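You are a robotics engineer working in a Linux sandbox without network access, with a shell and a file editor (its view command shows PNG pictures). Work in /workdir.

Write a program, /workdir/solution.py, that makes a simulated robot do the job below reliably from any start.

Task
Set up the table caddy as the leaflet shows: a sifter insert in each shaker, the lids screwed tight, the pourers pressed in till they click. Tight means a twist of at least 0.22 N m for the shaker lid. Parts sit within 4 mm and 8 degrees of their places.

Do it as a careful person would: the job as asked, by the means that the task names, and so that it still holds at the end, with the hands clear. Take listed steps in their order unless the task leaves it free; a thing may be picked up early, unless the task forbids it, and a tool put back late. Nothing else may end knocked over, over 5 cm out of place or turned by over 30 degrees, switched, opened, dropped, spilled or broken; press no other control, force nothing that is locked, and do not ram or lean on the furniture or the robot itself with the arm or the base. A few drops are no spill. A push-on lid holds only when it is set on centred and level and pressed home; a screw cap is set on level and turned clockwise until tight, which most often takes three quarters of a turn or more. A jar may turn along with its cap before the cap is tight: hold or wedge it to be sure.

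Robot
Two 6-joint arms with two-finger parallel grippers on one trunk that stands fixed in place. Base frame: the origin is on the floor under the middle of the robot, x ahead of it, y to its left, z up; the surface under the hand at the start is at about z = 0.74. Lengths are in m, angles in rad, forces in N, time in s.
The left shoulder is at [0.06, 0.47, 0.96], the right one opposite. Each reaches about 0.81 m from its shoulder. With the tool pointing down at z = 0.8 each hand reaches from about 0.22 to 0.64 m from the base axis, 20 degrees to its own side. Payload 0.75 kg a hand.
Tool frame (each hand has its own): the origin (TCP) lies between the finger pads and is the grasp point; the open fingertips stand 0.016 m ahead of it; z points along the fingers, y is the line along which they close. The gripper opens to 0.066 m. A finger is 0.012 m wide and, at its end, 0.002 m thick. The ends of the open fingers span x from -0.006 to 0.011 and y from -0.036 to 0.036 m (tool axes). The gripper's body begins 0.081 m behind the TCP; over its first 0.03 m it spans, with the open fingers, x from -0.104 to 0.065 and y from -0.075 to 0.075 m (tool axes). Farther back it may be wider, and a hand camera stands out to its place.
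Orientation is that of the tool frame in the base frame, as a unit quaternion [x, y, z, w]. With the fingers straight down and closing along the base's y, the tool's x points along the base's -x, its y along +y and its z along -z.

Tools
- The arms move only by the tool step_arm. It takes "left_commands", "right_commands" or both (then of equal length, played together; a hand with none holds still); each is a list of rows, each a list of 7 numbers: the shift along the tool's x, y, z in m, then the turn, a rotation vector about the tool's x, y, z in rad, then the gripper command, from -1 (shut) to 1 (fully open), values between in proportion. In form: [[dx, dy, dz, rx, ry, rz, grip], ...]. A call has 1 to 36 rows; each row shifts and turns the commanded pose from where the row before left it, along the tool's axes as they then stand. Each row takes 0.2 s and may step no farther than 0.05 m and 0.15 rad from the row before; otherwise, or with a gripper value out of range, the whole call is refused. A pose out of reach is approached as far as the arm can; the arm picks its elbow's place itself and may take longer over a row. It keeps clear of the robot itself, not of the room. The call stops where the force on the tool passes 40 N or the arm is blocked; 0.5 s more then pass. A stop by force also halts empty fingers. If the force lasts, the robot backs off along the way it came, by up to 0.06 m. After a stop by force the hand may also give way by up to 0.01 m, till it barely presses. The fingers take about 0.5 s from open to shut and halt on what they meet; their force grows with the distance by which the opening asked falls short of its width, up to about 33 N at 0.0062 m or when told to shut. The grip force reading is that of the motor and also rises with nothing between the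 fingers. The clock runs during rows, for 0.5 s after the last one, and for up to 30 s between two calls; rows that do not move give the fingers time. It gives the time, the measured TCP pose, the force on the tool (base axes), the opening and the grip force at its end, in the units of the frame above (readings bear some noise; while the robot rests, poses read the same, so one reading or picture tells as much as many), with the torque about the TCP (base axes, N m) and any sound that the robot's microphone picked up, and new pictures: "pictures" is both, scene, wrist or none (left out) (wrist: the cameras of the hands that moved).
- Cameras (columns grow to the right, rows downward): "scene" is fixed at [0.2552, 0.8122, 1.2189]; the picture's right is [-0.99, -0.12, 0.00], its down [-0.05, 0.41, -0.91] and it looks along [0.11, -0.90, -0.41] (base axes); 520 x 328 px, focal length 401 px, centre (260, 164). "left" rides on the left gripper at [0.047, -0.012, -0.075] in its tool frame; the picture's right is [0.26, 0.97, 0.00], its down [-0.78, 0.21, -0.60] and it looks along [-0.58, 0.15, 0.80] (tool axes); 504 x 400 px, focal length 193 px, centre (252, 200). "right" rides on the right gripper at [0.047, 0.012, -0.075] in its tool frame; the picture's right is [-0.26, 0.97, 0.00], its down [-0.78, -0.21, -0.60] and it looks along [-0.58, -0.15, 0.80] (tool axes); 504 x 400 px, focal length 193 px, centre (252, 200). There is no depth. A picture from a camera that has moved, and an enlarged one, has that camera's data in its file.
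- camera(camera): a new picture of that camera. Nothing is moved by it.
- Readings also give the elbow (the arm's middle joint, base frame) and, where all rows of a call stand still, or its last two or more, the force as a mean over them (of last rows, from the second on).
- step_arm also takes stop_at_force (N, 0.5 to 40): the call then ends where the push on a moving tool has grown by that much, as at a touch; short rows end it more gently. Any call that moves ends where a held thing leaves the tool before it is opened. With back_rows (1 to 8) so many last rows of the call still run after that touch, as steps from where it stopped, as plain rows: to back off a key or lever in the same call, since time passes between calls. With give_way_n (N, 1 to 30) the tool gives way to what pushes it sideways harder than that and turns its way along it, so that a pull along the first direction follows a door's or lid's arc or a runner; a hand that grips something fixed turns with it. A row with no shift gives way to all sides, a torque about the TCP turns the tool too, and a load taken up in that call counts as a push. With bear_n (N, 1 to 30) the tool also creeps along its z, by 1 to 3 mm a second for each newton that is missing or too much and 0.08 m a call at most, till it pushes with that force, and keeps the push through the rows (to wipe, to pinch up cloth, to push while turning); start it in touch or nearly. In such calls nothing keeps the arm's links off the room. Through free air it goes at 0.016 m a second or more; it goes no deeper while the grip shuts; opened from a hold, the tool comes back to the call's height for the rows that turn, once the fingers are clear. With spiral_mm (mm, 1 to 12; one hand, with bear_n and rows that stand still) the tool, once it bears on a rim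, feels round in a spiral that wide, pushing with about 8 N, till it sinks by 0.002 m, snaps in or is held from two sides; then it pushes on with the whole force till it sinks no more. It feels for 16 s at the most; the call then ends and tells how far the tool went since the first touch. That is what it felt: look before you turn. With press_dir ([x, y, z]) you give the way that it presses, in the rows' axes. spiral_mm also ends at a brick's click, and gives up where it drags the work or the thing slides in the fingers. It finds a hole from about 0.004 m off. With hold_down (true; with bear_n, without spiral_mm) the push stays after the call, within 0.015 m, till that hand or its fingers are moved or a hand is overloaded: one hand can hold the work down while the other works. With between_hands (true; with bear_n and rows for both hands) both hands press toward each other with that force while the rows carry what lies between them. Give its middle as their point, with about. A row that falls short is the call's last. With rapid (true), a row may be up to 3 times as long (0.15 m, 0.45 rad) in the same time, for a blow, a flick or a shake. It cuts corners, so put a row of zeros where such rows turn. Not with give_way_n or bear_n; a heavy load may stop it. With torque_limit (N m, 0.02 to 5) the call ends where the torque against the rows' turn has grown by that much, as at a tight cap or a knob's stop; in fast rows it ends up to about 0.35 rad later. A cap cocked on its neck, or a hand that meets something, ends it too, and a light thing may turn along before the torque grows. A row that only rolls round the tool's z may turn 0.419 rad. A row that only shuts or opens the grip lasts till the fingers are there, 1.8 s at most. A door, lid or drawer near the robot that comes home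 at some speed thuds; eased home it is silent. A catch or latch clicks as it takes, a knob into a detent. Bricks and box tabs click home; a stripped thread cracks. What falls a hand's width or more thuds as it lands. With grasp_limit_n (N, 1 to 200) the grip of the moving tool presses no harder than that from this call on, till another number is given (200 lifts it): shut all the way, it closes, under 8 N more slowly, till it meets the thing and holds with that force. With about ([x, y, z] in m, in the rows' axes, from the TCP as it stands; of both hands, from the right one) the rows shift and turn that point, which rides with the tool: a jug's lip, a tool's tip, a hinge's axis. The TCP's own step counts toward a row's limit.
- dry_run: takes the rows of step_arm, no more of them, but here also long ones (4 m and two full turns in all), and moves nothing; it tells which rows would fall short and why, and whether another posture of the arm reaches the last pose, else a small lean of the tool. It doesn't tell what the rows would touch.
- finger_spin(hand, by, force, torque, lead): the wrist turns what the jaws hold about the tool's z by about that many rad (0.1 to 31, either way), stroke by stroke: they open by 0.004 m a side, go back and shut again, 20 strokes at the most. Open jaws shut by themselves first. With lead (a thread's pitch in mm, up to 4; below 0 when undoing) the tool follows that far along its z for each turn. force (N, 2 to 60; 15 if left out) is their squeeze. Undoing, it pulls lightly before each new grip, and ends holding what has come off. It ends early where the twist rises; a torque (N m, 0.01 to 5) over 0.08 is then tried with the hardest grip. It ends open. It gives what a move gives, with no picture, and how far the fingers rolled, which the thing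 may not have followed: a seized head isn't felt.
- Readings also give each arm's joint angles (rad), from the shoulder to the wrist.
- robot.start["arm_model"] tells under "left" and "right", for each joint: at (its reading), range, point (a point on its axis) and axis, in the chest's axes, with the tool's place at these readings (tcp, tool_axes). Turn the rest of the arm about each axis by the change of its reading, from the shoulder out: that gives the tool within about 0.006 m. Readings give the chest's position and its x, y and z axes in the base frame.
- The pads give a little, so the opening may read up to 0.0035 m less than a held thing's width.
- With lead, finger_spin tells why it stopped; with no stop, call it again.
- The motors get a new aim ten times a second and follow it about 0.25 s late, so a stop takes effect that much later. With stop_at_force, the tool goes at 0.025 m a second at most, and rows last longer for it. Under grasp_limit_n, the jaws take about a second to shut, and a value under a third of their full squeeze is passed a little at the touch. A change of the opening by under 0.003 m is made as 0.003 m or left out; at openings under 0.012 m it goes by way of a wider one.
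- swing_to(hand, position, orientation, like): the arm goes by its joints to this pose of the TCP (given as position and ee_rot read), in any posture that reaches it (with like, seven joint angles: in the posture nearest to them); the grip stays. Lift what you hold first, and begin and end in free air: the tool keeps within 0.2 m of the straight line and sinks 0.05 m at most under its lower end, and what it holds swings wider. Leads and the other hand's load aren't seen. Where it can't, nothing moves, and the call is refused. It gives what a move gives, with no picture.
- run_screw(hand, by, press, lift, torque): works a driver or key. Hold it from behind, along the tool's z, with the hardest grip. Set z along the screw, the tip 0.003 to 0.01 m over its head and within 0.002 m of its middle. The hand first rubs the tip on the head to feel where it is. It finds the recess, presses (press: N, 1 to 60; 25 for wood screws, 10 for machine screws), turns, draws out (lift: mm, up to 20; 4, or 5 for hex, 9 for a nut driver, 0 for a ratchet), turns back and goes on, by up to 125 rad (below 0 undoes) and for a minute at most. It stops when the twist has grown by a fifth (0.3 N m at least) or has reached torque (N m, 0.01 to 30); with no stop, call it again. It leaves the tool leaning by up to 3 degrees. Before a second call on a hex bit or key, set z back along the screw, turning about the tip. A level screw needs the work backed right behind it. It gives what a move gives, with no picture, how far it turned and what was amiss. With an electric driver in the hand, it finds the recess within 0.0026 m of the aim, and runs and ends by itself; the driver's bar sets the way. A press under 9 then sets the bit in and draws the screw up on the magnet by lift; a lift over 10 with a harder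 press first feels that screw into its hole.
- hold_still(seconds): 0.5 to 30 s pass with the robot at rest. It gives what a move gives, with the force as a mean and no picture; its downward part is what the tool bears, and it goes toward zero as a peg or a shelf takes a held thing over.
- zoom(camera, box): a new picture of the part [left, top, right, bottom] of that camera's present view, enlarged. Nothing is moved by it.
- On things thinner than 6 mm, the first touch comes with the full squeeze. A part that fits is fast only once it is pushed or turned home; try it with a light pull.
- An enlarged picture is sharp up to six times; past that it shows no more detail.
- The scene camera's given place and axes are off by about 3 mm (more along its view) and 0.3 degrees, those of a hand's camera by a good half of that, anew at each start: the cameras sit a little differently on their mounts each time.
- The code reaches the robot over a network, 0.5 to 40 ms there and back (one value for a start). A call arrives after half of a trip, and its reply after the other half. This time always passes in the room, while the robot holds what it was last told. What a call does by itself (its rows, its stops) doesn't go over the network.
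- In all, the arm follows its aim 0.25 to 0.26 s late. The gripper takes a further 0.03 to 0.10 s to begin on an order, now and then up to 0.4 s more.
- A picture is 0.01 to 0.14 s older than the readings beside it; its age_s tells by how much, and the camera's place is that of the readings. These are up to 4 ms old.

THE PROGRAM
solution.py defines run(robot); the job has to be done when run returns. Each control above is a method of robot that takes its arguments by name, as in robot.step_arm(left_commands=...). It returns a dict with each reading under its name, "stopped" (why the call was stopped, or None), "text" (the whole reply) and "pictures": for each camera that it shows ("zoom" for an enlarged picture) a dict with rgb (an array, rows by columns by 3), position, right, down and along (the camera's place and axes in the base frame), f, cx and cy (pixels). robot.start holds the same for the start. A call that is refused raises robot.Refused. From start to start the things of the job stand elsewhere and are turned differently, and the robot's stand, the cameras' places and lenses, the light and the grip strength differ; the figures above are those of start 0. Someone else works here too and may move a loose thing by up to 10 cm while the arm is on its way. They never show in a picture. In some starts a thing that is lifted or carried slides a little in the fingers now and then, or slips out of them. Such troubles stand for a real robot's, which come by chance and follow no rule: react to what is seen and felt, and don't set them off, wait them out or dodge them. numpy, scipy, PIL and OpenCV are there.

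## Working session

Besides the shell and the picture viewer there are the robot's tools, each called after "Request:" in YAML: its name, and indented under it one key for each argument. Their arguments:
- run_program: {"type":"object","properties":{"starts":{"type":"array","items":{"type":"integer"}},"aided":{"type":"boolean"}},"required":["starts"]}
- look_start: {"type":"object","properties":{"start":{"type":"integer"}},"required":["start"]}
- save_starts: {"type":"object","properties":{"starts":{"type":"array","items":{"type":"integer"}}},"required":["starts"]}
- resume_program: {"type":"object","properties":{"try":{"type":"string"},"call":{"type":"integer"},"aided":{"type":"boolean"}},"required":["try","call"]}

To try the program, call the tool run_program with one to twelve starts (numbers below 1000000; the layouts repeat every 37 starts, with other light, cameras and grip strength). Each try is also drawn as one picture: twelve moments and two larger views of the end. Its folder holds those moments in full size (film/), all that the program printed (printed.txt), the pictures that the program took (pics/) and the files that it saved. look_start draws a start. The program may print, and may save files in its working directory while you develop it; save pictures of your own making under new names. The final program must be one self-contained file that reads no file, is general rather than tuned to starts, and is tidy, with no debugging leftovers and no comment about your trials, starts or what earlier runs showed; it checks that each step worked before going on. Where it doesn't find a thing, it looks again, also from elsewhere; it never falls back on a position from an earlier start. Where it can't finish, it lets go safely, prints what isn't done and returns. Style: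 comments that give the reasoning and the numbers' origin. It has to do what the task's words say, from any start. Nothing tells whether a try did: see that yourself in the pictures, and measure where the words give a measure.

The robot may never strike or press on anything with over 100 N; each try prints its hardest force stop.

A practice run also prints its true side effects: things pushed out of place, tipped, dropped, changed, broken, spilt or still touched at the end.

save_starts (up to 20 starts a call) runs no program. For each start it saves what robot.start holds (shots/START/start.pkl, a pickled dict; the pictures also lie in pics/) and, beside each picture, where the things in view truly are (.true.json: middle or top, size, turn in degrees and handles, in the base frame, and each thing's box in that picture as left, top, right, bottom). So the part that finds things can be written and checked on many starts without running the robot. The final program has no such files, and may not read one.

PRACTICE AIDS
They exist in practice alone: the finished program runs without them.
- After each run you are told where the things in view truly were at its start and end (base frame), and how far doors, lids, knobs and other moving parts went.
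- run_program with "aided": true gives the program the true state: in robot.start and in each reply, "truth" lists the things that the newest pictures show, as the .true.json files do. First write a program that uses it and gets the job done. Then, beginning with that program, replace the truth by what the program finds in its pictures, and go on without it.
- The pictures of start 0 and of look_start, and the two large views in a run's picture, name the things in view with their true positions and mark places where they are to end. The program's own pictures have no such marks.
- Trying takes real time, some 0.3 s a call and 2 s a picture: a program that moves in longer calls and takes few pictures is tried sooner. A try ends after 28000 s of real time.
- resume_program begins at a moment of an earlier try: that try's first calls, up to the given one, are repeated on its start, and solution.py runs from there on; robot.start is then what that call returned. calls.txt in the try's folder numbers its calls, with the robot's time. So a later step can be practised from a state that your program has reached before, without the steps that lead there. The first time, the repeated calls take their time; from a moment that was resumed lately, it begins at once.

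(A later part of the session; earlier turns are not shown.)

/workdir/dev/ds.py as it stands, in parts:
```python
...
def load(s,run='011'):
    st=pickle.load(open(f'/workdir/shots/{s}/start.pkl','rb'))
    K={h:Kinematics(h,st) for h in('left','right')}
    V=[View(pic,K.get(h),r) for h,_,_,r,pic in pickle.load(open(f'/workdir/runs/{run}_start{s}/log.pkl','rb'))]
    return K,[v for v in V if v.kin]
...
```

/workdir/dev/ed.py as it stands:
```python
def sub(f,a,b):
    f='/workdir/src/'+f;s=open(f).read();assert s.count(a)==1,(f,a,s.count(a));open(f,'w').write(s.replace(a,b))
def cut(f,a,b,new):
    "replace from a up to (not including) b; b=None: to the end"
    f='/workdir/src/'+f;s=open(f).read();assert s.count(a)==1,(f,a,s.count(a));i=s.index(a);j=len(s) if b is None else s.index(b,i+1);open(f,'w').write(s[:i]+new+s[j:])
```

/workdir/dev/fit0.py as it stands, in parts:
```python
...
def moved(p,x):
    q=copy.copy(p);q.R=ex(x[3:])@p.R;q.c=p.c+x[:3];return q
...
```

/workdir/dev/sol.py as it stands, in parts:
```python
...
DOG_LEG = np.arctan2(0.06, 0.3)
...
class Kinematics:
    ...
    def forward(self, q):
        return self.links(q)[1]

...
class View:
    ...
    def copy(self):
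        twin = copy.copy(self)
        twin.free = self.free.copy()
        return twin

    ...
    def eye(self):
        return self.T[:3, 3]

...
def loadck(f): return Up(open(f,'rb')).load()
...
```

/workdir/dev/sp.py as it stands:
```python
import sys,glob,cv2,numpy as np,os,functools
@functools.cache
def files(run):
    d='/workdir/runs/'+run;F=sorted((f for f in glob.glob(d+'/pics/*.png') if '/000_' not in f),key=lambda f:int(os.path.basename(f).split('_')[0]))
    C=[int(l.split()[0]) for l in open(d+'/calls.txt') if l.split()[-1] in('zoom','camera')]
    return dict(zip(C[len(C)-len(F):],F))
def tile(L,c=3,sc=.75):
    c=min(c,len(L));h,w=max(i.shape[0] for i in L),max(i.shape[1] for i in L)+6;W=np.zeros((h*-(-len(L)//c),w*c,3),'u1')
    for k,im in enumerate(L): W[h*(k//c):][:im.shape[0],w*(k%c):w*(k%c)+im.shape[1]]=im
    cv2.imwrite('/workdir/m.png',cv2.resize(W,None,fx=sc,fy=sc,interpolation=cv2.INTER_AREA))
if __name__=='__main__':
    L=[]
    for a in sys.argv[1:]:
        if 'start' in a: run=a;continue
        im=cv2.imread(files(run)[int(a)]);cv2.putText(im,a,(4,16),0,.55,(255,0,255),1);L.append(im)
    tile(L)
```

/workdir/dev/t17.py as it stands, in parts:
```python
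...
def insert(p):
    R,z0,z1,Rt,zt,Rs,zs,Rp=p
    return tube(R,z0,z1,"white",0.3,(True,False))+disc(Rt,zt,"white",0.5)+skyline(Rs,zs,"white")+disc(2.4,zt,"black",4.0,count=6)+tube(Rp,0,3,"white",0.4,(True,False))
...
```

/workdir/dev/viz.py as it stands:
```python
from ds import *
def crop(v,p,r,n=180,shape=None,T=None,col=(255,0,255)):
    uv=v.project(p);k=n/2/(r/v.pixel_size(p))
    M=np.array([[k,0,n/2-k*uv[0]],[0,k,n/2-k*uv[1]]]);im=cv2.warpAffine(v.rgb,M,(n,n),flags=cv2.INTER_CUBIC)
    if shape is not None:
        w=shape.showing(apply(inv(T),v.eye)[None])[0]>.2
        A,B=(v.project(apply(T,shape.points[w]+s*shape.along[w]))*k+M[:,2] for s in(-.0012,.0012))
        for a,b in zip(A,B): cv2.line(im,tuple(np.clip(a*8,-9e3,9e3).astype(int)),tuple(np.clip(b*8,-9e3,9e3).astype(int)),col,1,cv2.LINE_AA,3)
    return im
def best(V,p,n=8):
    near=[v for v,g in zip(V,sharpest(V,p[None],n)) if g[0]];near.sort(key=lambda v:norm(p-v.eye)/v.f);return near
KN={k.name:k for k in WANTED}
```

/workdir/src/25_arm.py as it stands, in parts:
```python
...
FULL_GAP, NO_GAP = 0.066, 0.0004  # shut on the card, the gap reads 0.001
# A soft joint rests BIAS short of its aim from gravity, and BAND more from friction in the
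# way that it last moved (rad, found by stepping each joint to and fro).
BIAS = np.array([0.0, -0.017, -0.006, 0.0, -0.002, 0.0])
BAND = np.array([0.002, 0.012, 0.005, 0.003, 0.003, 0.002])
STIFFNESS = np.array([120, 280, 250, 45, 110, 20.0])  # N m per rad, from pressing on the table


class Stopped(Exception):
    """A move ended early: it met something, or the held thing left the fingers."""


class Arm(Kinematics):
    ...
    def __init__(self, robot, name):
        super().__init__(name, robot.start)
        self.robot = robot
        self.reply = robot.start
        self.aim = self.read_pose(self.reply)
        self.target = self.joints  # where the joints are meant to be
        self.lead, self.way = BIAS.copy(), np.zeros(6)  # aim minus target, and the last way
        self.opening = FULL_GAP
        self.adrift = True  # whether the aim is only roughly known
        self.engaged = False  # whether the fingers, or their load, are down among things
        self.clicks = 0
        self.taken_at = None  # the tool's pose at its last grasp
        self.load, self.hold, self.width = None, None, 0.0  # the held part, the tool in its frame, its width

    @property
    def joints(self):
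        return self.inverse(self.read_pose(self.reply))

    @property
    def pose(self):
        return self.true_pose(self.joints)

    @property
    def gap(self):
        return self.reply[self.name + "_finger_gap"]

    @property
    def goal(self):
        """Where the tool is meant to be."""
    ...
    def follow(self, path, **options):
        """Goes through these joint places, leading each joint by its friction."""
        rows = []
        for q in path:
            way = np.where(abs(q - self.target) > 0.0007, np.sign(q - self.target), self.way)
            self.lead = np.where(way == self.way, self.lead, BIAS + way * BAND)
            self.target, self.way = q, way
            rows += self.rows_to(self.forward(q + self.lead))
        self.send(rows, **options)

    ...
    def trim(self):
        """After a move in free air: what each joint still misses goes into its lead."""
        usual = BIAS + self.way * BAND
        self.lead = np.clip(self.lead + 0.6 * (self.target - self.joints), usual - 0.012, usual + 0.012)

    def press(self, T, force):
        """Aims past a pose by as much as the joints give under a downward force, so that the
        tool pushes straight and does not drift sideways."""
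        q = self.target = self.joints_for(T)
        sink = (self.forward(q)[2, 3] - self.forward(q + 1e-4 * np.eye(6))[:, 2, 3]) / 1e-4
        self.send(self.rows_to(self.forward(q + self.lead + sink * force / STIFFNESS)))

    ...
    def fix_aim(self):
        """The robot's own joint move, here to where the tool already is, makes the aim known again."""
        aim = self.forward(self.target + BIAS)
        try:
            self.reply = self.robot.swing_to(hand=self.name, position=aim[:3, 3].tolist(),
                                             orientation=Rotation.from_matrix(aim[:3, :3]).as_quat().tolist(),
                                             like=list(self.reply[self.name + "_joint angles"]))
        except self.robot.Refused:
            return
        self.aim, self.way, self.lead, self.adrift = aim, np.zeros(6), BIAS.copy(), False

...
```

```bash
cd /workdir; cat src/60_*.py; cat dev/t30.py dev/rp.py; cat build.py; cat dev/x5.py; ls dev
```

```text
# ---------------------------------------------------------------- finding the parts
SEARCH_STEP = 0.007
FIXED = 1e-4  # a sigma that holds an unknown in its place


def tilt_play(kind, T):
    """How far a resting part may tilt about the base's x and y: the card about its foot, since its
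    holder is wider than itself, and other parts only where they lean on something."""
    free = abs(T[:2, 0]).round() if kind is CARD else np.full(2, 0.1 < abs(T[2, 2]) < 0.99)
    return np.maximum(0.08 * free, FIXED)


def resting(kind, R, places):
    """Poses with the part's middle over these places (x, y, level), its lowest point on the level."""
    poses = np.tile(pose(R=R), (len(places), 1, 1))
    poses[:, :3, 3] = places - np.r_[(R @ kind.middle)[:2], (kind.hull @ R[2]).min()]
    return poses


def paint_maps(views, paint):
    for v in views:
        like = likeness(v.small - v.kin.cast, *paint_table([paint])[:5]) * v.free[::4, ::4]
        n = int(0.05 * v.f) | 1  # about a bottle's width, from a survey's distance
        yield np.minimum(cv2.blur(like, (n, n)), 0.04)


def hide(views, solids):
    """Takes what is already known out of the pictures, so that it is not found again as something else."""
    for v in views:
        for corners in solids:
            if (apply(inv(v.T), corners)[:, 2] > 0.02).all():
                cv2.fillConvexPoly(v.free, cv2.convexHull(np.round(v.project(corners)).astype(np.int32)), 0)


def table_cells(board):
    """Places on the board and on the table round it, from its front edge and the wall on."""
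    return apply(board, grid(np.arange(-0.21, 0.39, SEARCH_STEP), np.arange(-0.6, 0.6, SEARCH_STEP), [0])) * [1, 1, 0]


def keyed(kind, views, cells, area):
    """The cells, of this many m2, in whose neighbourhood the views show most of a kind's key paint."""
    middles, votes = cells + UP * (BOARD_Z + 0.03), 0
    chosen = sharpest(views, middles, 8)
    for v, patch, used in zip(views, paint_maps(views, kind.key), chosen):
        votes = votes + used * sample(patch, v.project(middles) / 4)
    return cells[np.argsort(-votes / (chosen.sum(0) + 0.5))[:int(area / SEARCH_STEP ** 2)]]


def places_for(kind, stance, world, cells):
    """The cells where a part may rest in this stance, each with the height of what bears it."""
    board, tray = past_edge(world.board, BOARD_SIZE, cells), past_edge(world.tray, TRAY_SIZE, cells)
    upright = stance[0][2, 2]
    if kind in (CARD, POURER) and upright > 0.99:  # these stand only in their holders
        return cells[tray < 0] + UP * TRAY_Z
    if kind in (LID, INSERT) and 0.1 < upright < 0.99:
        return cells[abs(board - 0.005) < 0.012] + UP * TABLE_Z
    rim = 0.012 if kind is INSERT else 0  # the tray's white corners would pass for inserts
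    return np.vstack([cells[tray < -rim] + UP * TRAY_Z, cells[(board < 0.005) & (tray > rim)] + UP * BOARD_Z,
                      cells[board > 0] + UP * TABLE_Z])


def shows_holes(views, T):
    """From 0 to 1: how plainly an insert's seven holes show, each darker than the face round it."""
    holes = level(np.vstack([[0, 0], ring(8, 6)]), 12.6) / 1000
    face = level(np.vstack([ring(4.2, 6), ring(8, 12)[1::2], ring(14, 6)]), 12.6) / 1000
    best = 0.0
    for v, R in itertools.product(views, turned(np.pi / 3, 6)):
        if unit(apply(inv(T), v.eye))[2] > 0.4 and v.sees(apply(T, face)).all():
            dark, light = (v.colours(v.project(apply(T, points @ R)))[:, 2] for points in (holes, face))
            best = max(best, np.sort(light)[3] - dark.max())
    return min(best / 0.1, 1)


def polish(kind, views, T, far, turn, step):
    """The best pose on a fine grid near T, then fitted to the edges; and its match."""
    middle = apply(T, kind.middle)
    views = [v for v, good in zip(views, sharpest(views, middle[None], 8)) if good[0]]
    if not views:
        return 0.0, T
    shifts = grid(span(far, step), span(far, step), [0])
    poses = np.vstack([np.tile(pose(middle, rot_z(yaw)) @ pose(-middle) @ T, (len(shifts), 1, 1)) for yaw in span(turn, 0.08)])
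    poses[:, :3, 3] += np.tile(shifts, (len(poses) // len(shifts), 1))
    T = poses[kind.shape.match(views, poses, 1.3 * step).argmax()]
    tilt = tilt_play(kind, T)
    T = kind.shape.fit(views, T, [0.004, 0.004, 0.0004 if kind is CARD else 0.002, *tilt, 0.06 if turn else FIXED])
    match = kind.shape.match(views, T[None], 0.002)[0] * (0.93 if tilt.max() > FIXED else 1)  # a leaning part fits more easily
    return match + (0.2 * shows_holes(views, T) if kind is INSERT else 0), T  # white on the table has a faint outline


def sightings(kind, stance, views, places, count):
    """The best few places for one stance, as (match, pose)."""
    if not len(places):
        return []
    poses = np.vstack([resting(kind, R, places) for R in stance])
    poses = poses[np.argsort(-kind.sketch.match(views, poses, 0.004, 4))[:150 * count]]
    scores = kind.shape.match(views, poses, 0.004)
    middles = poses[:, :3, :3] @ kind.middle + poses[:, :3, 3]
    # A standing pourer's heading shows only in its thin spout, which the wide search cannot see.
    found, turn = [], 0.16 if len(stance) > 1 else np.pi if kind is POURER else 0
    for _ in range(count):
        k = scores.argmax()
        if scores[k] > 0.1:
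            found.append(polish(kind, views, poses[k], 0.005, turn, 0.0025))
        scores[norm(middles - middles[k]) < 0.025] = 0
    return found


def look_round(kind, views, world, middle, far):
    """The best (match, pose) in any stance within `far` of a place."""
    cells = grid(span(far, SEARCH_STEP), span(far, SEARCH_STEP), [0]) + middle * [1, 1, 0]
    found = [f for stance in kind.stances
             for f in sightings(kind, stance, views, places_for(kind, stance, world, cells), 1)]
    return max(found, key=lambda f: f[0], default=(0.0, None))


def find_tray(views, world):
    """The tray is the one large patch on the board that is neither yellow nor wood."""
    grey = from_above(views, [~np.logical_or(*board_and_wood(v)) for v in views], TRAY_Z)
    cells = level(TABLE_CORNER + 0.004 * np.argwhere(grey >= 0), 0)
    grey *= (past_edge(world.board, BOARD_SIZE, cells) < -0.01).reshape(grey.shape)
    tray = best_box(grey, TRAY_SIZE, span(np.pi / 2, 0.04))
    return None if tray is None else flat_pose(*tray, TRAY_Z)


def find_leaflet(views, world):
    """It stands behind the board and faces the robot."""
    poses = np.array([world.board @ flat_pose(*t, TABLE_Z - BOARD_Z)
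                      for t in grid(np.arange(0.16, 0.3, 0.008), span(0.2, 0.008), span(0.24, 0.04))])
    return LEAFLET.fit(views, poses[LEAFLET.match(views, poses, 0.006).argmax()],
                       [0.005, 0.005, FIXED, FIXED, FIXED, 0.03], (0.006, 0.003))


def find_parts(views, world, near=None, far=0.0):
    """Adds the parts that the world still lacks, and returns faint sightings of any not found.

    Standing parts on the board come first, being quick to find; the search widens for the rest."""
    views = [v.copy() for v in views]
    hide(views, [world.caddy_solid()] + [s for p in world.parts for s in p.solids]
         + [apply(world.leaflet, on_leaflet(-212, 212, 0, 303) / 1000)])
    cells, faint = table_cells(world.board), []
    if near is not None:
        cells = cells[norm(cells[:, :2] - near[:2]) < far]
    for wide in (False, True):
        for kind, count in WANTED.items():
            missing = count - len(world.of(kind))
            if not missing:
                continue
            some = cells if wide else cells[past_edge(world.board, BOARD_SIZE, cells) < 0.01]
            some = keyed(kind, views, some, 0.06) if kind.key and len(some) else some
            seen = [f for stance in kind.stances[:None if wide else 1]
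                    for f in sightings(kind, stance, views, places_for(kind, stance, world, some), missing + 1)]
            for match, T in sorted(seen, key=lambda f: -f[0]):
                middle = apply(T, kind.middle)
                if not missing or match < 0.5 * kind.sure or not any(v.sees(middle) for v in views):
                    continue
                match, T = max(polish(kind, views, T, 0, 0, 0.002), look_round(kind, views, world, middle, 0.007),
                               key=lambda f: f[0])
                if match > kind.sure:
                    world.parts.append(Part(kind, T))
                    world.parts[-1].match = match  #D
                    hide(views, world.parts[-1].solids)
                    missing -= 1
                elif wide:
                    faint.append((match / kind.sure, kind, middle))
    return sorted((f for f in faint if f[1] in world.lacking), key=lambda f: -f[0])
from hd import *
run=sys.argv[1];L=[]
for c in map(int,sys.argv[2:]):
    leg=[l for l in legs(run) if l['c']<c][-1];job=ck(run,leg['c']+1);W=job.world;arm=[a for a in job.arms if a.name==leg['arm']][0]
    v=vw(run,c,arm,leg['w']);P=min(W.of(leg['kind']),key=lambda p:norm(p.middle-leg['p']))
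    P.pose=v.tool@inv(grasp(leg['z'],0,leg['lean']))
    seat=[s for st in W.steps for s in st if s.kind is leg['kind'] and s.name==leg['seat']][0]
    m,cad=locate_caddy(W,[v],seat.mouth[:3,3]);print(c,m,fmt(between(W.caddy,cad)*DEG))
    u=without_nearer(v,W.parts);v.rgb=np.where(u.free[...,None]>0,v.rgb,v.rgb//2)
    v.rgb=over(v,CADDY,W.first_caddy,(0,255,0))[...,::-1].copy();L.append(over(v,CADDY,cad))
tile(L,2,1.2)
from viz import *
import sol,os,re
from sp import files,tile
def ck(run,c):
    n=max(int(f) for f in os.listdir(f'/workdir/runs/{run}/ck') if int(f)<c);return loadck(f'/workdir/runs/{run}/ck/{n}')
def vw(run,c,arm,gap):
    f=files(run)[c];p=json.load(open(f[:-3]+'json'));p['rgb']=np.array(Image.open(f).convert('RGB'))
    v=View(p);v.kin=arm;v.joints=arm.inverse(v.given@inv(arm.mount));v.T=v.true_pose();v.mask_fingers(gap);v.tool=arm.true_pose(v.joints);return v
def legs(run):
    out=[]
    for l in open(f'/workdir/runs/{run}/log.txt'):
        w=l.split()
        if len(w)>2 and w[2]=='LEG':
            m=re.match(r'(\d+) \S+ LEG (.*) (left|right) (\S+) (\S+) (\S+) (\S+) \[(.*?)\] (.*) \[(.*)\]',l);g=m.groups()
            out.append(dict(c=int(g[0]),kind=KN[g[1]],arm=g[2],w=float(g[4]),z=float(g[5]),lean=float(g[6]),p=np.array(g[7].split(),float),seat=g[8],ev=[]))
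        elif out and len(w)>2 and w[0].isdigit(): out[-1]['ev'].append((int(w[0]),w[2],l))
    return out
def over(v,shape,T,col=(255,0,255)):
    im=v.rgb.copy();w=shape.showing(apply(inv(T),v.eye)[None])[0]>.2
    A,B=(v.project(apply(T,shape.points[w]+s*shape.along[w])) for s in(-.001,.001))
    for a,b in zip(A,B): cv2.line(im,tuple(np.clip(a*8,-9e3,9e3).astype(int)),tuple(np.clip(b*8,-9e3,9e3).astype(int)),col,1,cv2.LINE_AA,3)
    return im[...,::-1].copy()
import glob,sys,re
def build(out='solution.py',dev=True,resume=None,extra=()):
    s='\n\n'.join(open(f).read() for f in sorted(glob.glob('/workdir/src/*.py')))
    if dev: s+='\n\n'+open('/workdir/dev/dev.py').read().replace('RESUME=None','RESUME=%r'%resume)+''.join(open(f).read() for f in extra)
    else: s=''.join(l for l in s.splitlines(True) if not l.rstrip().endswith('#D'))
    open('/workdir/'+out,'w').write(s)
if __name__=='__main__':
    build('dev/sol.py');a=sys.argv[1:]
    build('solution.py',a!=['final'],next((x for x in a if '/ck/' in x),None),[x for x in a if x.endswith('.py')])

def run(robot):
    out=[]
    for name in('left','right'):
        a=Arm(robot,name);a.fix_aim()
        for P in[(0.33,0.2,0.92,0,0.1,0),(0.45,0.2,0.9,0.5,0.3,0.5),(0.42,-0.05,0.93,0.8,0.3,0.9),(0.6,0.35,0.92,0,0.5,0)]:
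            T=side_pose(a,*P)
            if not np.isfinite(strain(a,T)): continue
            a.travel(T);q0=a.target.copy();s=np.array([1,1,-1,1,1,1.]);last=0;R=[]
            for d in[-.04,0,.012,.024,.04,.028,.016,.004,-.008,-.02,-.04,-.02,0]:
                rows=[]
                for u in np.linspace(last,d,int(abs(d-last)/.007)+2)[1:]: rows+=a.rows_to(a.forward(q0+BIAS+s*u))
                a.send(rows);last=d;R.append(np.r_[d,(a.joints-q0-BIAS)*s])
            out.append((name,P,q0,np.array(R)))
        a.travel(side_pose(a,*PARKING))
    pickle.dump(out,open('hy.pkl','wb'))
__pycache__
cal1.pkl
cal11.pkl
cal2.pkl
cal27.pkl
cal28.pkl
cal31.pkl
cal35.pkl
cal37.pkl
cal4.pkl
cal40.pkl
cal45.pkl
cal46.pkl
cal51.pkl
cal57.pkl
cal6.pkl
cal61.pkl
cal62.pkl
cal64.pkl
cal65.pkl
cal7.pkl
cal71.pkl
cal73.pkl
cal8.pkl
cal9.pkl
cal_039_start111.pkl
cal_039_start112.pkl
cal_039_start113.pkl
cal_039_start114.pkl
cal_039_start115.pkl
cal_039_start116.pkl
cal_039_start117.pkl
cal_039_start118.pkl
cal_039_start119.pkl
cal_039_start120.pkl
cal_039_start121.pkl
cal_039_start122.pkl
cal_040_start123.pkl
cal_040_start124.pkl
cal_040_start125.pkl
cal_040_start126.pkl
cal_040_start127.pkl
cal_040_start128.pkl
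cal_040_start129.pkl
cal_040_start130.pkl
cal_040_start131.pkl
cal_040_start132.pkl
cal_040_start133.pkl
cal_040_start134.pkl
data0.pkl
dev.py
ds.py
e1.py
ed.py
fit0.py
fitshape.py
found37.pkl
found40.pkl
found45.pkl
found46.pkl
found51.pkl
found57.pkl
found61.pkl
found62.pkl
found64.pkl
found65.pkl
found71.pkl
found73.pkl
gt37.pkl
gt40.pkl
gt45.pkl
gt46.pkl
gt51.pkl
gt57.pkl
gt61.pkl
gt62.pkl
gt64.pkl
gt65.pkl
gt71.pkl
gt73.pkl
h.py
hd.py
hx.py
kin.py
meas.py
mkgt.py
o1
o2
paints.pkl
reg0.py
reg1.py
rp.py
show.py
sol.py
sp.py
state5.pkl
state5b.pkl
state5c.pkl
state5d.pkl
state5e.pkl
state5f.pkl
state5g.pkl
state5h.pkl
sv.py
t1.py
t10.py
t11.py
t12.py
t13.py
t14.py
t15.py
t16.py
t17.py
t18.py
t2.py
t20.py
t21.py
t22.py
t23.py
t24.py
t25.py
t26.py
t27.py
t28.py
t29.py
t3.py
t30.py
t31.py
t4.py
t5.py
t6.py
t7.py
t8.py
t9.py
tcal.py
tcal2.py
tmp.pkl
tmp2.pkl
tmp3.pkl
tmp4.pkl
tmp5.pkl
tmp6.pkl
tplan.py
vis.py
viz.py
x.py
x1.py
x5.py
x_cal.py
x_fric.py
```

```bash
cd /workdir; cat dev/dev.py; cat > dev/t32.py <<'E'
import pickle,numpy as np
np.set_printoptions(precision=1,suppress=True,linewidth=200)
for s in(127,126,124,129):
    for name,P,q0,R in pickle.load(open(f'/workdir/runs/041_start{s}/hy.pkl','rb')):
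        e=(R[:,1:]-R[:,:1])*1e3   # error in direction s
        up=e[1:5].mean(0);dn=e[7:11].mean(0)
        sg=np.array([1,1,-1,1,1,1])
        print(s,name[0],'band',(dn-up)/2,'bias',(dn+up)/2*sg,'sd',np.r_[e[1:5]-up,e[7:11]-dn].std(0))
E
python3 dev/t32.py
```

```text
import pickle,os,sys,io,time,traceback,warnings
warnings.simplefilter('ignore');cv2.setNumThreads(1)
DEG=np.array([1e3]*3+[57.3]*3)
class Spy:
    def __init__(s,r,n=0): s.r,s.n,s.start,s.Refused,s.t,s.pics=r,n,r.start,r.Refused,0,0
    def __getattr__(s,k):
        def f(**a):
            s.n+=1;o=getattr(s.r,k)(**a);s.t=o.get('time',s.t);s.pics+=k in('camera','zoom')
            if o.get('stopped') or o.get('heard'): note('!!',k,o.get('stopped'),o.get('heard'))
            return o
        return f
def fmt(x):
    if isinstance(x,np.ndarray): return '['+' '.join(('%.3f' if abs(x).max()<1 and len(x)==3 else '%.1f')%v for v in x)+']'
    return '%.4g'%x if isinstance(x,(float,np.floating)) else str(x)
def note(*a):
    if SPY: open('log.txt','a').write('%d %.0f '%(SPY.n,SPY.t)+' '.join(map(fmt,a))+'\n')
SPY=None
class Pk(pickle.Pickler):
    def persistent_id(s,o): return o.name if isinstance(o,Kind) else 'robot' if isinstance(o,Spy) else ('cls',o.__name__) if isinstance(o,type) and o.__name__ in('Job','Arm','World','Part','Seat') else None
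class Up(pickle.Unpickler):
    def persistent_load(s,i): return SPY if i=='robot' else globals()[i[1]] if isinstance(i,tuple) else next(k for k in WANTED if k.name==i)
def checkpoint(job):
    if SPY:
        os.makedirs('ck',exist_ok=True);Pk(open('ck/%d'%SPY.n,'wb')).dump(job);note('ck cpu %.0f'%time.process_time())
def loadck(f): return Up(open(f,'rb')).load()
RESUME=None
def run(robot):
    global SPY
    SPY=Spy(robot)
    try:
        if RESUME: SPY.n=int(RESUME.split('/')[-1]);job=loadck('/workdir/runs/'+RESUME)
        else: job=Job(SPY)
        job.work()
    except Exception as e: print('EXC',repr(e),[(f.name,f.lineno) for f in traceback.extract_tb(e.__traceback__)][1:][-5:]);note('EXC',traceback.format_exc())
    print('t %.0f cpu %.0f'%(SPY.t,time.process_time()),sum('TROUBLE' in l for l in open('log.txt')),'troubles')
127 l band [ 3.8 11.5 10.   3.4  7.1  4.2] bias [ 0.5 14.1  7.9  0.3  0.4  0.1] sd [1.5 2.2 3.6 1.8 4.3 1.9]
127 l band [ 2.4 12.3  9.   5.   4.4  1.6] bias [-0.9 19.   4.   0.4  4.  -1.4] sd [1.7 1.6 3.3 2.6 4.2 6.6]
127 l band [ 2.8 18.9 13.2  4.   8.1  2.9] bias [-0.4 31.6 -7.2  0.  10.9 -1.6] sd [1.2 4.  5.1 2.6 4.4 2.7]
127 l band [ 1.7 13.4  9.6  3.6  6.8 -0.9] bias [-0.3 20.1  5.1  1.   6.5 -0.9] sd [1.5 1.3 1.9 5.3 1.4 5.9]
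127 r band [ 2.3 10.5  7.3  4.1  2.4  1.7] bias [-0.7 15.4  7.2  0.1 -0.  -0.8] sd [1.3 1.2 2.1 2.3 3.1 4. ]
127 r band [ 3.  13.6  9.4  3.   3.9  2.1] bias [-0.2 16.3  9.6  1.2  0.1 -0.8] sd [1.4 1.3 2.2 3.7 2.8 3.2]
127 r band [ 1.6 13.1 -0.8  4.  -1.6  2. ] bias [ 0.6 24.3 10.1 -0.3 -0.3 -0.4] sd [0.8 2.2 4.8 0.8 3.4 3. ]
127 r band [ 2.6 16.2 11.5  2.6  6.6  3.9] bias [-0.6 19.1 10.3  1.8 -0.9 -0.1] sd [1.4 1.8 2.6 3.6 2.3 3.2]
126 l band [ 1.5 12.1  6.9  5.   2.9  1.6] bias [ 1.6 14.9  7.4 -1.2 -1.2  1.7] sd [1.5 1.  1.1 3.5 1.3 2.3]
126 l band [ 1.9 14.2  7.9  2.3  4.9  2.1] bias [ 0.4 19.4  3.8 -3.   3.4  2.6] sd [1.2 1.7 2.1 3.3 3.2 4.2]
126 l band [-0.1 19.1 11.4  5.   5.5  1.6] bias [-0.  29.1  0.9  0.8  4.5  0.3] sd [1.6 3.  8.2 2.1 6.1 3.3]
126 l band [ 1.2 15.3  9.   1.7  6.5  2.6] bias [-1.6 19.7  8.3  1.1  1.4 -2.6] sd [1.4 1.1 1.7 2.7 1.7 4.5]
126 r band [ 1.5 10.8  8.   2.7  3.8 -0.1] bias [ 0.5 15.6  4.7 -0.2  3.  -0.1] sd [1.3 1.5 2.5 1.5 3.2 3.5]
126 r band [ 1.5 13.6  8.5  2.8  3.9 -0.4] bias [-1.5 17.4  9.2  3.7  0.2 -3.2] sd [1.3 1.2 2.6 3.3 3.1 3.9]
126 r band [ 1.  16.1  4.4  5.1  2.1  1.6] bias [ 0.1 29.8  2.1  0.5  6.2  0.2] sd [1.4 4.5 7.  1.7 5.6 2.5]
126 r band [ 1.7 14.7  9.   4.8  4.5 -0.9] bias [-0.7 20.4  7.8  2.5  2.  -2.2] sd [1.1 1.4 2.5 3.  3.5 2.6]
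124 l band [ 2.5 12.7  9.4  2.3  4.8  2. ] bias [ 0.3 13.5  8.2 -0.5 -1.1 -0.4] sd [1.6 1.4 2.3 2.8 2.4 2.1]
124 l band [ 2.5 14.3  8.5  3.5  3.8  1.2] bias [-0.2 16.9  7.8 -0.2  0.1 -1. ] sd [1.  1.3 1.9 2.6 1.5 3. ]
124 l band [ 2.3 17.   4.7  3.8  2.1  2.3] bias [ 0.1 24.4  9.4  0.4  0.3 -0.2] sd [1.2 3.3 5.7 2.3 4.7 2. ]
124 l band [ 2.6 14.1  6.4  6.3  0.8  0.7] bias [ 0.3 19.7  7.6 -0.5  2.4 -1. ] sd [1.1 0.9 1.2 0.9 2.2 2.8]
124 r band [ 2.1 11.7  7.7  3.   4.6  1.3] bias [ 0.9 13.6  8.7  0.9 -0.2  1.3] sd [2.  1.3 1.5 2.8 1.4 3.7]
124 r band [ 2.9 14.1  8.2  1.6  3.   2.6] bias [ 1.4 18.4  6.1 -1.4  3.5  1.6] sd [0.4 1.  1.9 1.9 2.4 3.8]
124 r band [ 0.7 14.6  2.1  3.1  2.3  1.4] bias [-0.  22.9 13.6  1.6 -1.1 -0.8] sd [1.3 4.4 7.4 3.  4.5 2.2]
124 r band [ 2.5 14.7  7.4  1.9  3.6  2. ] bias [-1.  18.6 10.9  2.7  1.4 -2.2] sd [1.3 1.8 3.3 3.9 3.8 5.2]
129 l band [ 1.  11.1  7.5  4.8  4.   1.8] bias [ 0.5 15.7  5.9 -0.8  1.1  1.9] sd [2.1 1.  1.6 2.6 2.5 2.5]
129 l band [ 3.3 13.6  9.6  0.3  7.5  4.4] bias [-0.  18.5  4.8 -2.4  3.6  1. ] sd [1.  1.5 1.6 2.  1.7 3.8]
129 l band [ 1.  17.   7.1  4.3  2.9  1.4] bias [-0.1 26.9  5.9 -0.8  1.8  0.5] sd [0.8 2.6 5.5 1.9 4.4 2.2]
129 l band [ 1.5 14.1  8.5  3.4  5.9 -1.3] bias [-1.  17.8 10.6  2.8  1.2 -2.6] sd [1.7 0.7 2.2 4.1 2.3 4.6]
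129 r band [ 1.4 11.9  8.5  5.   4.   1.4] bias [-0.9 15.9  5.3  1.7  2.4 -2.4] sd [1.1 1.4 1.5 2.1 1.9 2.6]
129 r band [ 2.3 12.9  8.2  1.8  4.5  3.4] bias [-0.6 19.1  5.7  1.6  3.5 -1.1] sd [1.7 1.1 1.2 3.  2.2 4.1]
129 r band [ 1.  13.4  1.   2.9  0.7  1.6] bias [-0.5 25.8  6.7 -0.4  3.7 -1.4] sd [ 1.   6.1 11.8  2.2  6.9  1.5]
129 r band [ 1.9 13.6  6.4  1.9  2.1  2.3] bias [-0.6 17.6 10.8  0.8  1.5 -1.5] sd [1.2 1.9 2.1 3.5 1.5 5. ]
```

```bash
cd /workdir; python3 build.py; cat > dev/t32.py <<'E'
from sol import *
import pickle
np.set_printoptions(precision=2,suppress=True,linewidth=200)
D={}
for s in(127,126,124,129):
    for name,P,q0,R in pickle.load(open(f'/workdir/runs/041_start{s}/hy.pkl','rb')):
        e=(R[:,1:]-R[:,:1])*1e3
        D.setdefault(P,[]).append((q0,e))
for P,L in D.items():
    q=np.mean([l[0] for l in L],0);e=np.array([l[1] for l in L])
    print(P,q,'upper',np.sin(q[1]+DOG_LEG).round(2),'fore',np.sin(q[1]+q[2]).round(2),'hand',(np.sin(q[1]+q[2])*np.cos(q[4])+np.cos(q[1]+q[2])*np.sin(q[4])*np.cos(q[3])).round(2))
    for j in(1,2,4): print('  j',j,e[:,:,j].mean(0).round(0),e[:,:,j].std(0).mean().round(1))
E
cd dev; python3 t32.py; grep -n -E "LEG card|dip|at \[|TROUBLE" ../runs/040_start127/log.txt | sed -n 1,200p | awk '/LEG card/{f=1} f' | head -40 | cut -c1-150
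```

```text
(0.33, 0.2, 0.92, 0, 0.1, 0) [0.   0.13 1.89 0.   1.05 0.  ] upper 0.32 fore 0.9 hand 0.07
  j 1 [26.  4.  4.  3.  3. 16. 25. 26. 26. 27. 26.  6.  3.] 1.8
  j 2 [  1. -14. -15. -17. -15.  -2.   0.   0.   0.   3.   2. -16. -14.] 2.6
  j 4 [ 6. -3. -4. -5. -4.  4.  4.  4.  3.  6.  6. -4. -2.] 3.0
(0.45, 0.2, 0.9, 0.5, 0.3, 0.5) [-0.    0.31  1.73  0.    0.8  -0.  ] upper 0.49 fore 0.89 hand 0.29
  j 1 [31.  5.  5.  4.  5. 17. 29. 31. 32. 32. 31. 10.  4.] 1.7
  j 2 [ -0. -14. -15. -17. -14.  -2.   2.   1.   3.   3.   2. -16. -17.] 2.8
  j 4 [ 4. -1. -2. -4. -1.  8.  7.  6.  8.  7.  6. -4. -4.] 2.9
(0.42, -0.05, 0.93, 0.8, 0.3, 0.9) [0.   0.92 0.57 0.   1.36 0.  ] upper 0.9 fore 1.0 hand 0.29
  j 1 [40.  7. 10. 12. 14. 25. 38. 42. 41. 45. 44. 21. 10.] 4.7
  j 2 [ -6. -19. -11.  -8.  -4.  -6.   0.  -2.  -3.   4.   1. -13. -12.] 10.4
  j 4 [ 2. -4.  1.  1.  4.  2.  7.  7.  3.  8.  6. -3.  0.] 6.8
(0.6, 0.35, 0.92, 0, 0.5, 0) [0.   0.44 1.51 0.   0.72 0.  ] upper 0.59 fore 0.93 hand 0.46
  j 1 [34.  5.  4.  5.  5. 18. 30. 34. 34. 34. 34. 13.  6.] 1.7
  j 2 [ -0. -16. -19. -18. -17.  -4.  -2.  -1.  -0.  -0.  -0. -15. -15.] 3.1
  j 4 [ 7. -1. -3. -4. -2.  6.  4.  6.  7.  6.  7. -1. -1.] 3.6
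369:851 1159 LEG card right 0.28 0.002 0.075 0.6 [0.456 -0.355 0.809] card [0.415 0.053 0.762]
376:867 1176 at [-1.6 -0.8 -0.2 0.4 0.2 0.1]
381:878 1188  dip [2.1 1.7 2.4 0.3 -0.3 0.2] -3.033
382:879 1189  dip [4.1 1.3 6.2 0.8 0.2 -0.8] -4.852
383:881 1191  dip [4.8 -0.6 2.2 0.3 0.3 -0.9] -3.68
384:882 1192  dip [5.5 -0.5 6.2 0.5 0.2 -1.0] -4.622
385:884 1194  dip [3.1 -0.3 2.2 -0.0 0.3 -0.7] -4.176
386:885 1196  dip [4.0 0.3 6.2 0.6 0.2 -0.9] -5.656
387:887 1198  dip [6.7 -0.4 2.0 0.6 0.3 -1.2] -4.422
388:888 1199  dip [6.9 -0.1 5.9 0.8 0.3 -1.4] -5.018
389:890 1201  dip [0.2 1.7 2.1 -0.1 0.4 -0.3] -2.747
390:891 1202  dip [1.8 2.2 6.1 0.5 0.4 -0.9] -4.834
391:893 1204  dip [3.8 1.3 1.9 0.5 0.5 -0.9] -3.542
392:894 1205  dip [3.9 1.8 5.8 0.7 0.3 -1.0] -3.979
393:896 1208  dip [-0.2 2.5 2.1 0.2 -0.7 0.2] -2.103
394:897 1208  dip [1.7 2.2 5.9 0.7 -0.1 -0.8] -3.687
395:899 1211  dip [3.3 1.5 1.9 0.3 -0.2 -0.4] -0.6734
396:900 1212  dip [3.4 1.6 5.8 0.5 -0.3 -0.4] -1.017
397:902 1214  dip [-4.3 1.3 -4.6 -0.5 0.3 0.1] 0.779
398:903 1215  dip [-4.0 2.1 -3.1 -0.3 0.5 -0.3] 0.2921
412:927 1243 at [5.4 1.7 3.4 -0.3 1.0 0.4]
417:938 1256  dip [1.6 0.2 3.1 0.1 -0.5 0.0] 0.4113
423:950 1269  dip [1.2 0.3 4.8 -0.2 -0.4 0.2] -0.1126
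430:962 1283  dip [2.0 1.1 8.6 0.2 -0.9 0.2] 2.101
434:966 1289 TROUBLE the olive oil does not go in
440:979 1301 TROUBLE the olive oil has moved
```

```bash
cd /workdir; python3 - <<'E'
import sys;sys.path.insert(0,'dev')
from ed import *
f='src/25_arm.py'
cut(f,"# A soft joint rests BIAS","STIFFNESS =","")
sub(f,'''class Stopped(Exception):''','''def usual_lead(q, way):
    """How far a soft joint rests short of its aim: from gravity, and from friction in the way that
    it last moved. Both grow with the links' lever arms (rad, found by stepping each joint to and fro)."""
    fore = np.sin(q[1] + q[2])
    hand = fore * np.cos(q[4]) + np.cos(q[1] + q[2]) * np.sin(q[4]) * np.cos(q[3])
    elbow = fore + hand / 2
    shoulder = np.sin(q[1] + DOG_LEG) + elbow
    return (way * [0.002, 0.0087 * shoulder, 0.0083, 0.0033, 0.0043, 0.0016]
            - [0, 0.004 + 0.0087 * shoulder, 0.0073 * elbow, 0, 0.005 * hand, 0])


class Stopped(Exception):''')
sub(f,'''        self.lead, self.way = BIAS.copy(), np.zeros(6)  # aim minus target, and the last way
''','''        self.way = np.zeros(6, int)  # the way that each joint last moved
        self.learnt = np.zeros((3, 6))  # for each way, what this arm needs beyond the usual lead
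''')
sub(f,'''    @property
    def load_pose(self):''','''    @property
    def lead(self):
        """The joints' aim less their target."""
        return usual_lead(self.target, self.way) + self.learnt[self.way, range(6)]

    @property
    def load_pose(self):''')
sub(f,'''            way = np.where(abs(q - self.target) > 0.0007, np.sign(q - self.target), self.way)
            self.lead = np.where(way == self.way, self.lead, BIAS + way * BAND)
            self.target, self.way = q, way
''','''            self.way = np.where(abs(q - self.target) > 0.0007, np.sign(q - self.target), self.way).astype(int)
            self.target = q
''')
cut(f,'''        usual = BIAS + self.way * BAND''','''    def press(''','''        miss = np.clip(self.target - self.joints, -0.008, 0.008)
        self.learnt += 0.15 * miss
        self.learnt[self.way, range(6)] += 0.3 * miss
        self.learnt = self.learnt.clip(-0.012, 0.012)

''')
sub(f,'''        aim = self.forward(self.target + BIAS)
''','''        aim = self.forward(self.target + usual_lead(self.target, 0 * self.way))
''')
sub(f,'''self.aim, self.way, self.lead, self.adrift = aim, np.zeros(6), BIAS.copy(), False''','''self.aim, self.way, self.adrift = aim, 0 * self.way, False''')
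E
sed -n 1,22p src/25_arm.py; grep -n "BIAS\|BAND" src/*.py; awk '/LEG card/{f=1} f' runs/040_start127/log.txt | grep -E "LEG|caddy|TROUB|SEATED|AGAIN|held" | head -30 | cut -c1-150
```

```text
# ---------------------------------------------------------------- moving an arm
FULL_GAP, NO_GAP = 0.066, 0.0004  # shut on the card, the gap reads 0.001
# A soft joint rests BIAS short of its aim from gravity, and BAND more from friction in the
# way that it last moved (rad, found by stepping each joint to and fro).
BIAS = np.array([0.0, -0.017, -0.006, 0.0, -0.002, 0.0])
BAND = np.array([0.002, 0.012, 0.005, 0.003, 0.003, 0.002])
STIFFNESS = np.array([120, 280, 250, 45, 110, 20.0])  # N m per rad, from pressing on the table


class Stopped(Exception):
    """A move ended early: it met something, or the held thing left the fingers."""


class Arm(Kinematics):
    """Moves one arm to true poses. It keeps track of the commanded pose, `aim`."""

    def __init__(self, robot, name):
        super().__init__(name, robot.start)
        self.robot = robot
        self.reply = robot.start
        self.aim = self.read_pose(self.reply)
        self.target = self.joints  # where the joints are meant to be
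src/25_arm.py:3:# A soft joint rests BIAS short of its aim from gravity, and BAND more from friction in the
src/25_arm.py:5:BIAS = np.array([0.0, -0.017, -0.006, 0.0, -0.002, 0.0])
src/25_arm.py:6:BAND = np.array([0.002, 0.012, 0.005, 0.003, 0.003, 0.002])
src/25_arm.py:23:        self.lead, self.way = BIAS.copy(), np.zeros(6)  # aim minus target, and the last way
src/25_arm.py:98:            self.lead = np.where(way == self.way, self.lead, BIAS + way * BAND)
src/25_arm.py:117:        usual = BIAS + self.way * BAND
src/25_arm.py:143:        aim = self.forward(self.target + BIAS)
src/25_arm.py:150:        self.aim, self.way, self.lead, self.adrift = aim, np.zeros(6), BIAS.copy(), False
851 1159 LEG card right 0.28 0.002 0.075 0.6 [0.456 -0.355 0.809] card [0.415 0.053 0.762]
874 1184 held 0.5655 [-0.5 -0.1 0.3 0.6 -0.1 0.6] 0.0008
876 1186 caddy 0.626 [2.9 -3.1 1.3 0.0 0.5 0.6]
913 1227 caddy 0.5345 [3.7 -10.5 0.7 0.6 0.6 2.0]
919 1232 SEATED card card 0.2635 [-0.1 0.1 -2.6 3.0 -2.6 -0.1]
919 1232 LEG olive oil right 0.04 0.045 0.073 0.3 [0.587 -0.420 0.817] olive oil [0.475 -0.140 0.762]
934 1252 held 0.6079 [-0.0 -1.6 2.0 0.7 0.9 0.0] 0.0449
936 1254 caddy 0.5274 [-5.5 3.3 1.3 0.2 0.3 3.8]
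946 1266 held 0.5773 [2.7 0.8 -3.5 -0.2 2.1 0.4] 0.0447
948 1267 caddy 0.4008 [-15.2 10.8 1.4 -0.6 -0.1 3.2]
958 1279 held 0.5863 [2.4 0.1 -2.9 -0.3 1.3 -0.0] 0.0446
960 1280 caddy 0.2474 [-34.0 13.1 0.7 0.0 0.2 3.1]
960 1280 caddy wide 0.3474 [-34.0 13.1 0.7 0.0 0.2 3.1]
966 1289 TROUBLE the olive oil does not go in
971 1294 held 0.5057 [2.9 0.1 -2.0 0.5 2.1 -0.0] 0.0445
979 1301 TROUBLE the olive oil has movedTraceback (most recent call last):
  File "<stdin>", line 4, in <module>
  File "/workdir/dev/ed.py", line 5, in cut
    f='/workdir/src/'+f;s=open(f).read();assert s.count(a)==1,(f,a,s.count(a));i=s.index(a);j=len(s) if b is None else s.index(b,i+1);open(f,'w').write(s[:i]+new+s[j:])
                          ~~~~^^^
FileNotFoundError: [Errno 2] No such file or directory: '/workdir/src/src/25_arm.py'
```

```bash
cd /workdir; python3 - <<'E'
import sys;sys.path.insert(0,'dev')
from ed import *
f='25_arm.py'
cut(f,"# A soft joint rests BIAS","STIFFNESS =","")
sub(f,'''class Stopped(Exception):''','''def usual_lead(q, way):
    """How far a soft joint rests short of its aim: from gravity, and from friction in the way that
    it last moved. Both grow with the links' lever arms (rad, found by stepping each joint to and fro)."""
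    fore = np.sin(q[1] + q[2])
    hand = fore * np.cos(q[4]) + np.cos(q[1] + q[2]) * np.sin(q[4]) * np.cos(q[3])
    elbow = fore + hand / 2
    shoulder = np.sin(q[1] + DOG_LEG) + elbow
    return (way * [0.002, 0.0087 * shoulder, 0.0083, 0.0033, 0.0043, 0.0016]
            - [0, 0.004 + 0.0087 * shoulder, 0.0073 * elbow, 0, 0.005 * hand, 0])


class Stopped(Exception):''')
sub(f,'''        self.lead, self.way = BIAS.copy(), np.zeros(6)  # aim minus target, and the last way
''','''        self.way = np.zeros(6, int)  # the way that each joint last moved
        self.learnt = np.zeros((3, 6))  # for each way, what this arm needs beyond the usual lead
''')
sub(f,'''    @property
    def load_pose(self):''','''    @property
    def lead(self):
        """The joints' aim less their target."""
        return usual_lead(self.target, self.way) + self.learnt[self.way, range(6)]

    @property
    def load_pose(self):''')
sub(f,'''            way = np.where(abs(q - self.target) > 0.0007, np.sign(q - self.target), self.way)
            self.lead = np.where(way == self.way, self.lead, BIAS + way * BAND)
            self.target, self.way = q, way
''','''            self.way = np.where(abs(q - self.target) > 0.0007, np.sign(q - self.target), self.way).astype(int)
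            self.target = q
''')
cut(f,'''        usual = BIAS + self.way * BAND''','''    def press(''','''        miss = np.clip(self.target - self.joints, -0.008, 0.008)
        self.learnt += 0.15 * miss
        self.learnt[self.way, range(6)] += 0.3 * miss
        self.learnt = self.learnt.clip(-0.012, 0.012)

''')
sub(f,'''        aim = self.forward(self.target + BIAS)
''','''        aim = self.forward(self.target + usual_lead(self.target, 0 * self.way))
''')
sub(f,'''self.aim, self.way, self.lead, self.adrift = aim, np.zeros(6), BIAS.copy(), False''','''self.aim, self.way, self.adrift = aim, 0 * self.way, False''')
E
python3 build.py; cd dev; export OMP_NUM_THREADS=1 OPENBLAS_NUM_THREADS=1; python3 t30.py 040_start127 876 913 936 948; grep -A30 "truly\|true" ../runs/040_start127/printed.txt | head -5; ls ../runs/040_start127
```

```text
876 0.6242804926274574 [0.6 2.4 0.4 0.1 0.5 0.6]
913 0.6010642156791712 [1.2 1.2 -0.4 0.6 0.3 1.6]
936 0.5480379884280866 [-0.6 -3.7 0.9 0.5 0.2 4.0]
948 0.5502531213336028 [-0.4 -0.3 0.7 0.2 0.1 3.5]
calls.txt
ck
film
film.png
log.txt
pics
printed.txt
solution.py
```

View /workdir/m.png

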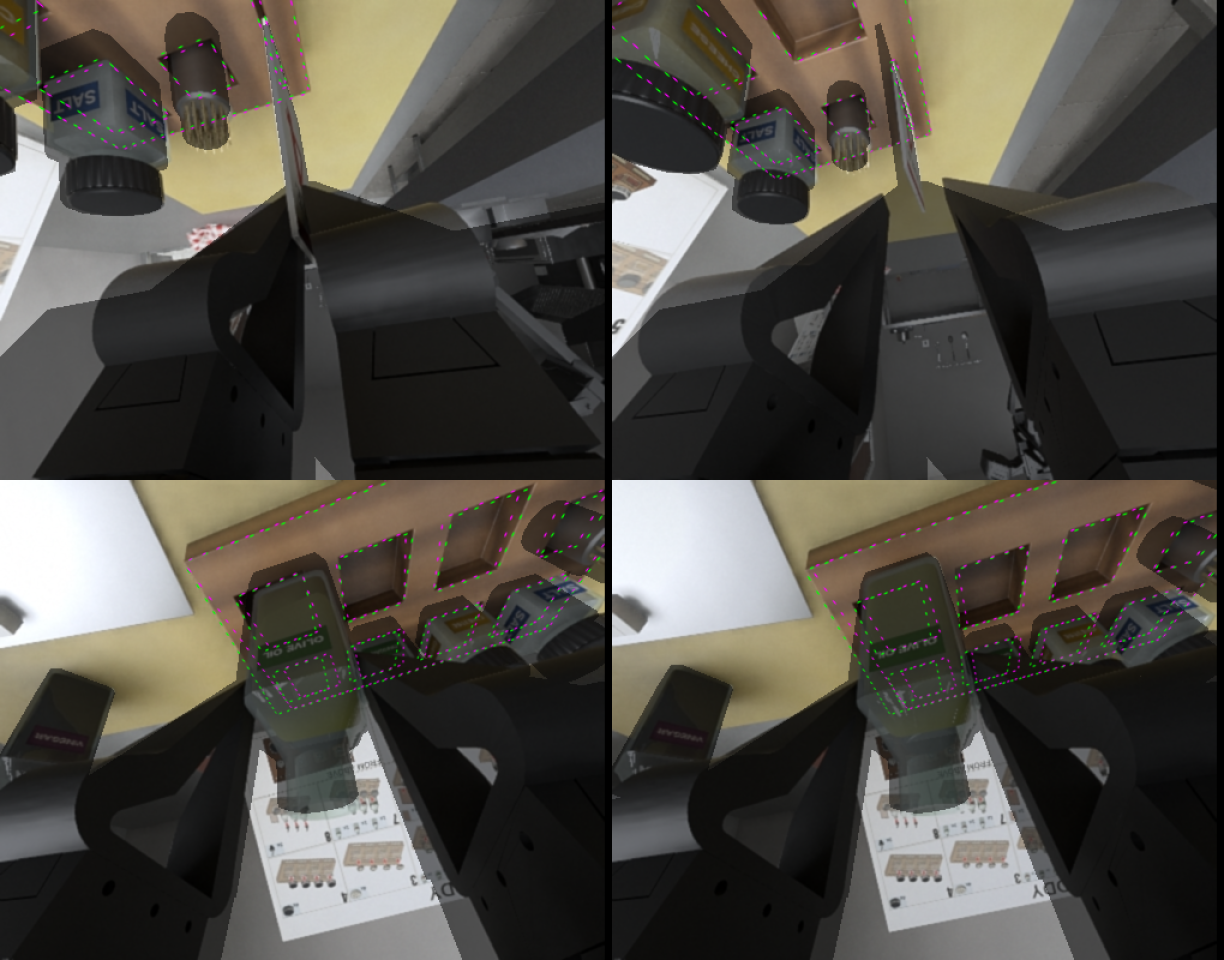

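```bash
cd /workdir/dev; export OMP_NUM_THREADS=1 OPENBLAS_NUM_THREADS=1; cat > t33.py <<'E'
from rp import *
for s in range(123,135):
    run='040_start%d'%s
    cs=sorted(map(int,os.listdir(f'/workdir/runs/{run}/ck')));o=[]
    for c in cs:
        W=loadck(f'/workdir/runs/{run}/ck/{c}').world
        if W is not None:
            e=abs(W.caddy[:3,:3].T@W.caddy[:3,:3]-np.eye(3)).max()
            if e>1e-3: o.append((c,round(e,3)))
    print(s,cs[-1],o[:3])
E
python3 t33.py; cat hd.py t24.py
```

```text
123 1622 [(1090, np.float64(0.003)), (1132, np.float64(0.012)), (1174, np.float64(0.05))]
124 1550 [(1050, np.float64(0.003)), (1084, np.float64(0.012)), (1138, np.float64(0.102))]
125 1995 [(1478, np.float64(0.002)), (1540, np.float64(0.013)), (1603, np.float64(0.107))]
126 1301 [(932, np.float64(0.001)), (971, np.float64(0.004)), (1015, np.float64(0.017))]
127 1371 [(766, np.float64(0.002)), (817, np.float64(0.008)), (851, np.float64(0.033))]
128 1540 [(1217, np.float64(0.001)), (1273, np.float64(0.016)), (1317, np.float64(0.063))]
129 1223 [(1223, np.float64(0.009))]
130 1283 [(929, np.float64(0.001)), (990, np.float64(0.01)), (1051, np.float64(0.084))]
131 1317 [(1317, np.float64(0.001))]
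132 939 []
133 1137 [(908, np.float64(0.003)), (942, np.float64(0.013)), (965, np.float64(0.013))]
134 1274 [(1273, np.float64(0.004)), (1274, np.float64(0.004))]
from rp import *
import glob
class Fake:
    def __init__(s,v,kind,hold,gap,w): s.pose,s.hold,s.load,s.gap,s.width=v.tool,hold,Part(kind,np.eye(4)),gap,w
def helds(pat,first=True,kinds=None):
    for d in sorted(sum((glob.glob('/workdir/runs/'+p+'_*') for p in pat.split(',')),[])):
        run=os.path.basename(d);job=ck(run,300 if '037' in run or '039' in run else 200)
        for leg in legs(run):
            if kinds and leg['kind'].name not in kinds: continue
            ev=[e for e in leg['ev'] if e[1]=='held' and 'wide' not in e[2]]
            for c,_,l in ev[:1 if first else 3]:
                arm=[a for a in job.arms if a.name==leg['arm']][0];gap=float(l.split()[-1])
                if gap<.0004: continue
                yaw=np.pi/4 if abs(leg['w']-.0566)<1e-3 else 0
                yield dict(run=run,c=c,kind=leg['kind'],v=vw(run,c,arm,gap),hold=grasp(leg['z'],yaw,leg['lean']),gap=gap,w=leg['w'],leg=leg,log=l,arm=arm,neck=leg['kind'].period==np.pi/2 and leg['w']<.04)
def show(h,shape,hold,n=230,r=None):
    T=h['v'].tool@inv(hold);im=crop(h['v'],apply(T,h['kind'].middle),r or h['kind'].radius+.008,n,shape,T)[...,::-1].copy()
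    cv2.putText(im,'%s:%d'%(h['run'].split('t')[-1],h['c']),(2,12),0,.4,(0,255,0),1);return im
if __name__=='__main__':
    L=[show(h,h['kind'].shape,h['hold'],190) for h in helds(sys.argv[1],True,sys.argv[2:])];print(len(L));tile(L[:42],7,.9)
from hd import *
L=[];rng=np.random.default_rng(0);R={}
for h in helds('037,039',True,sys.argv[1:]):
    f=Fake(h['v'],h['kind'],h['hold'],h['gap'],h['w']);m,hold=locate_held(f,h['v'])
    e=between(inv(h['hold']),inv(hold))*DEG;errs=[]
    for d,a in((.004,0),(.008,0),(.002,.2)):
        f.hold=pose(UP*d*rng.choice([-1,1]))@hold@pose(UP*PAD)@pose(R=rot_y(a*rng.choice([-1,1])))@pose(-UP*PAD)
        errs.append(norm((inv(locate_held(f,h['v'])[1])-inv(hold))[:3,3])*1e3)
    R.setdefault(h['kind'].name if h['kind'].period!=np.pi/2 else 'bottle',[]).append([m,*abs(e),*(np.array(errs)<2)])
    if norm(e[:3])>4.5 or m<.3:
        print(h['run'],h['c'],'%.2f'%m,fmt(e));L+=[show(h,HELD.get(h['kind'],h['kind'].shape),hold,200)]
for k,r in R.items(): print(k,len(r),np.round(np.mean(r,0),2))
tile(L[:18],6,.9)
```

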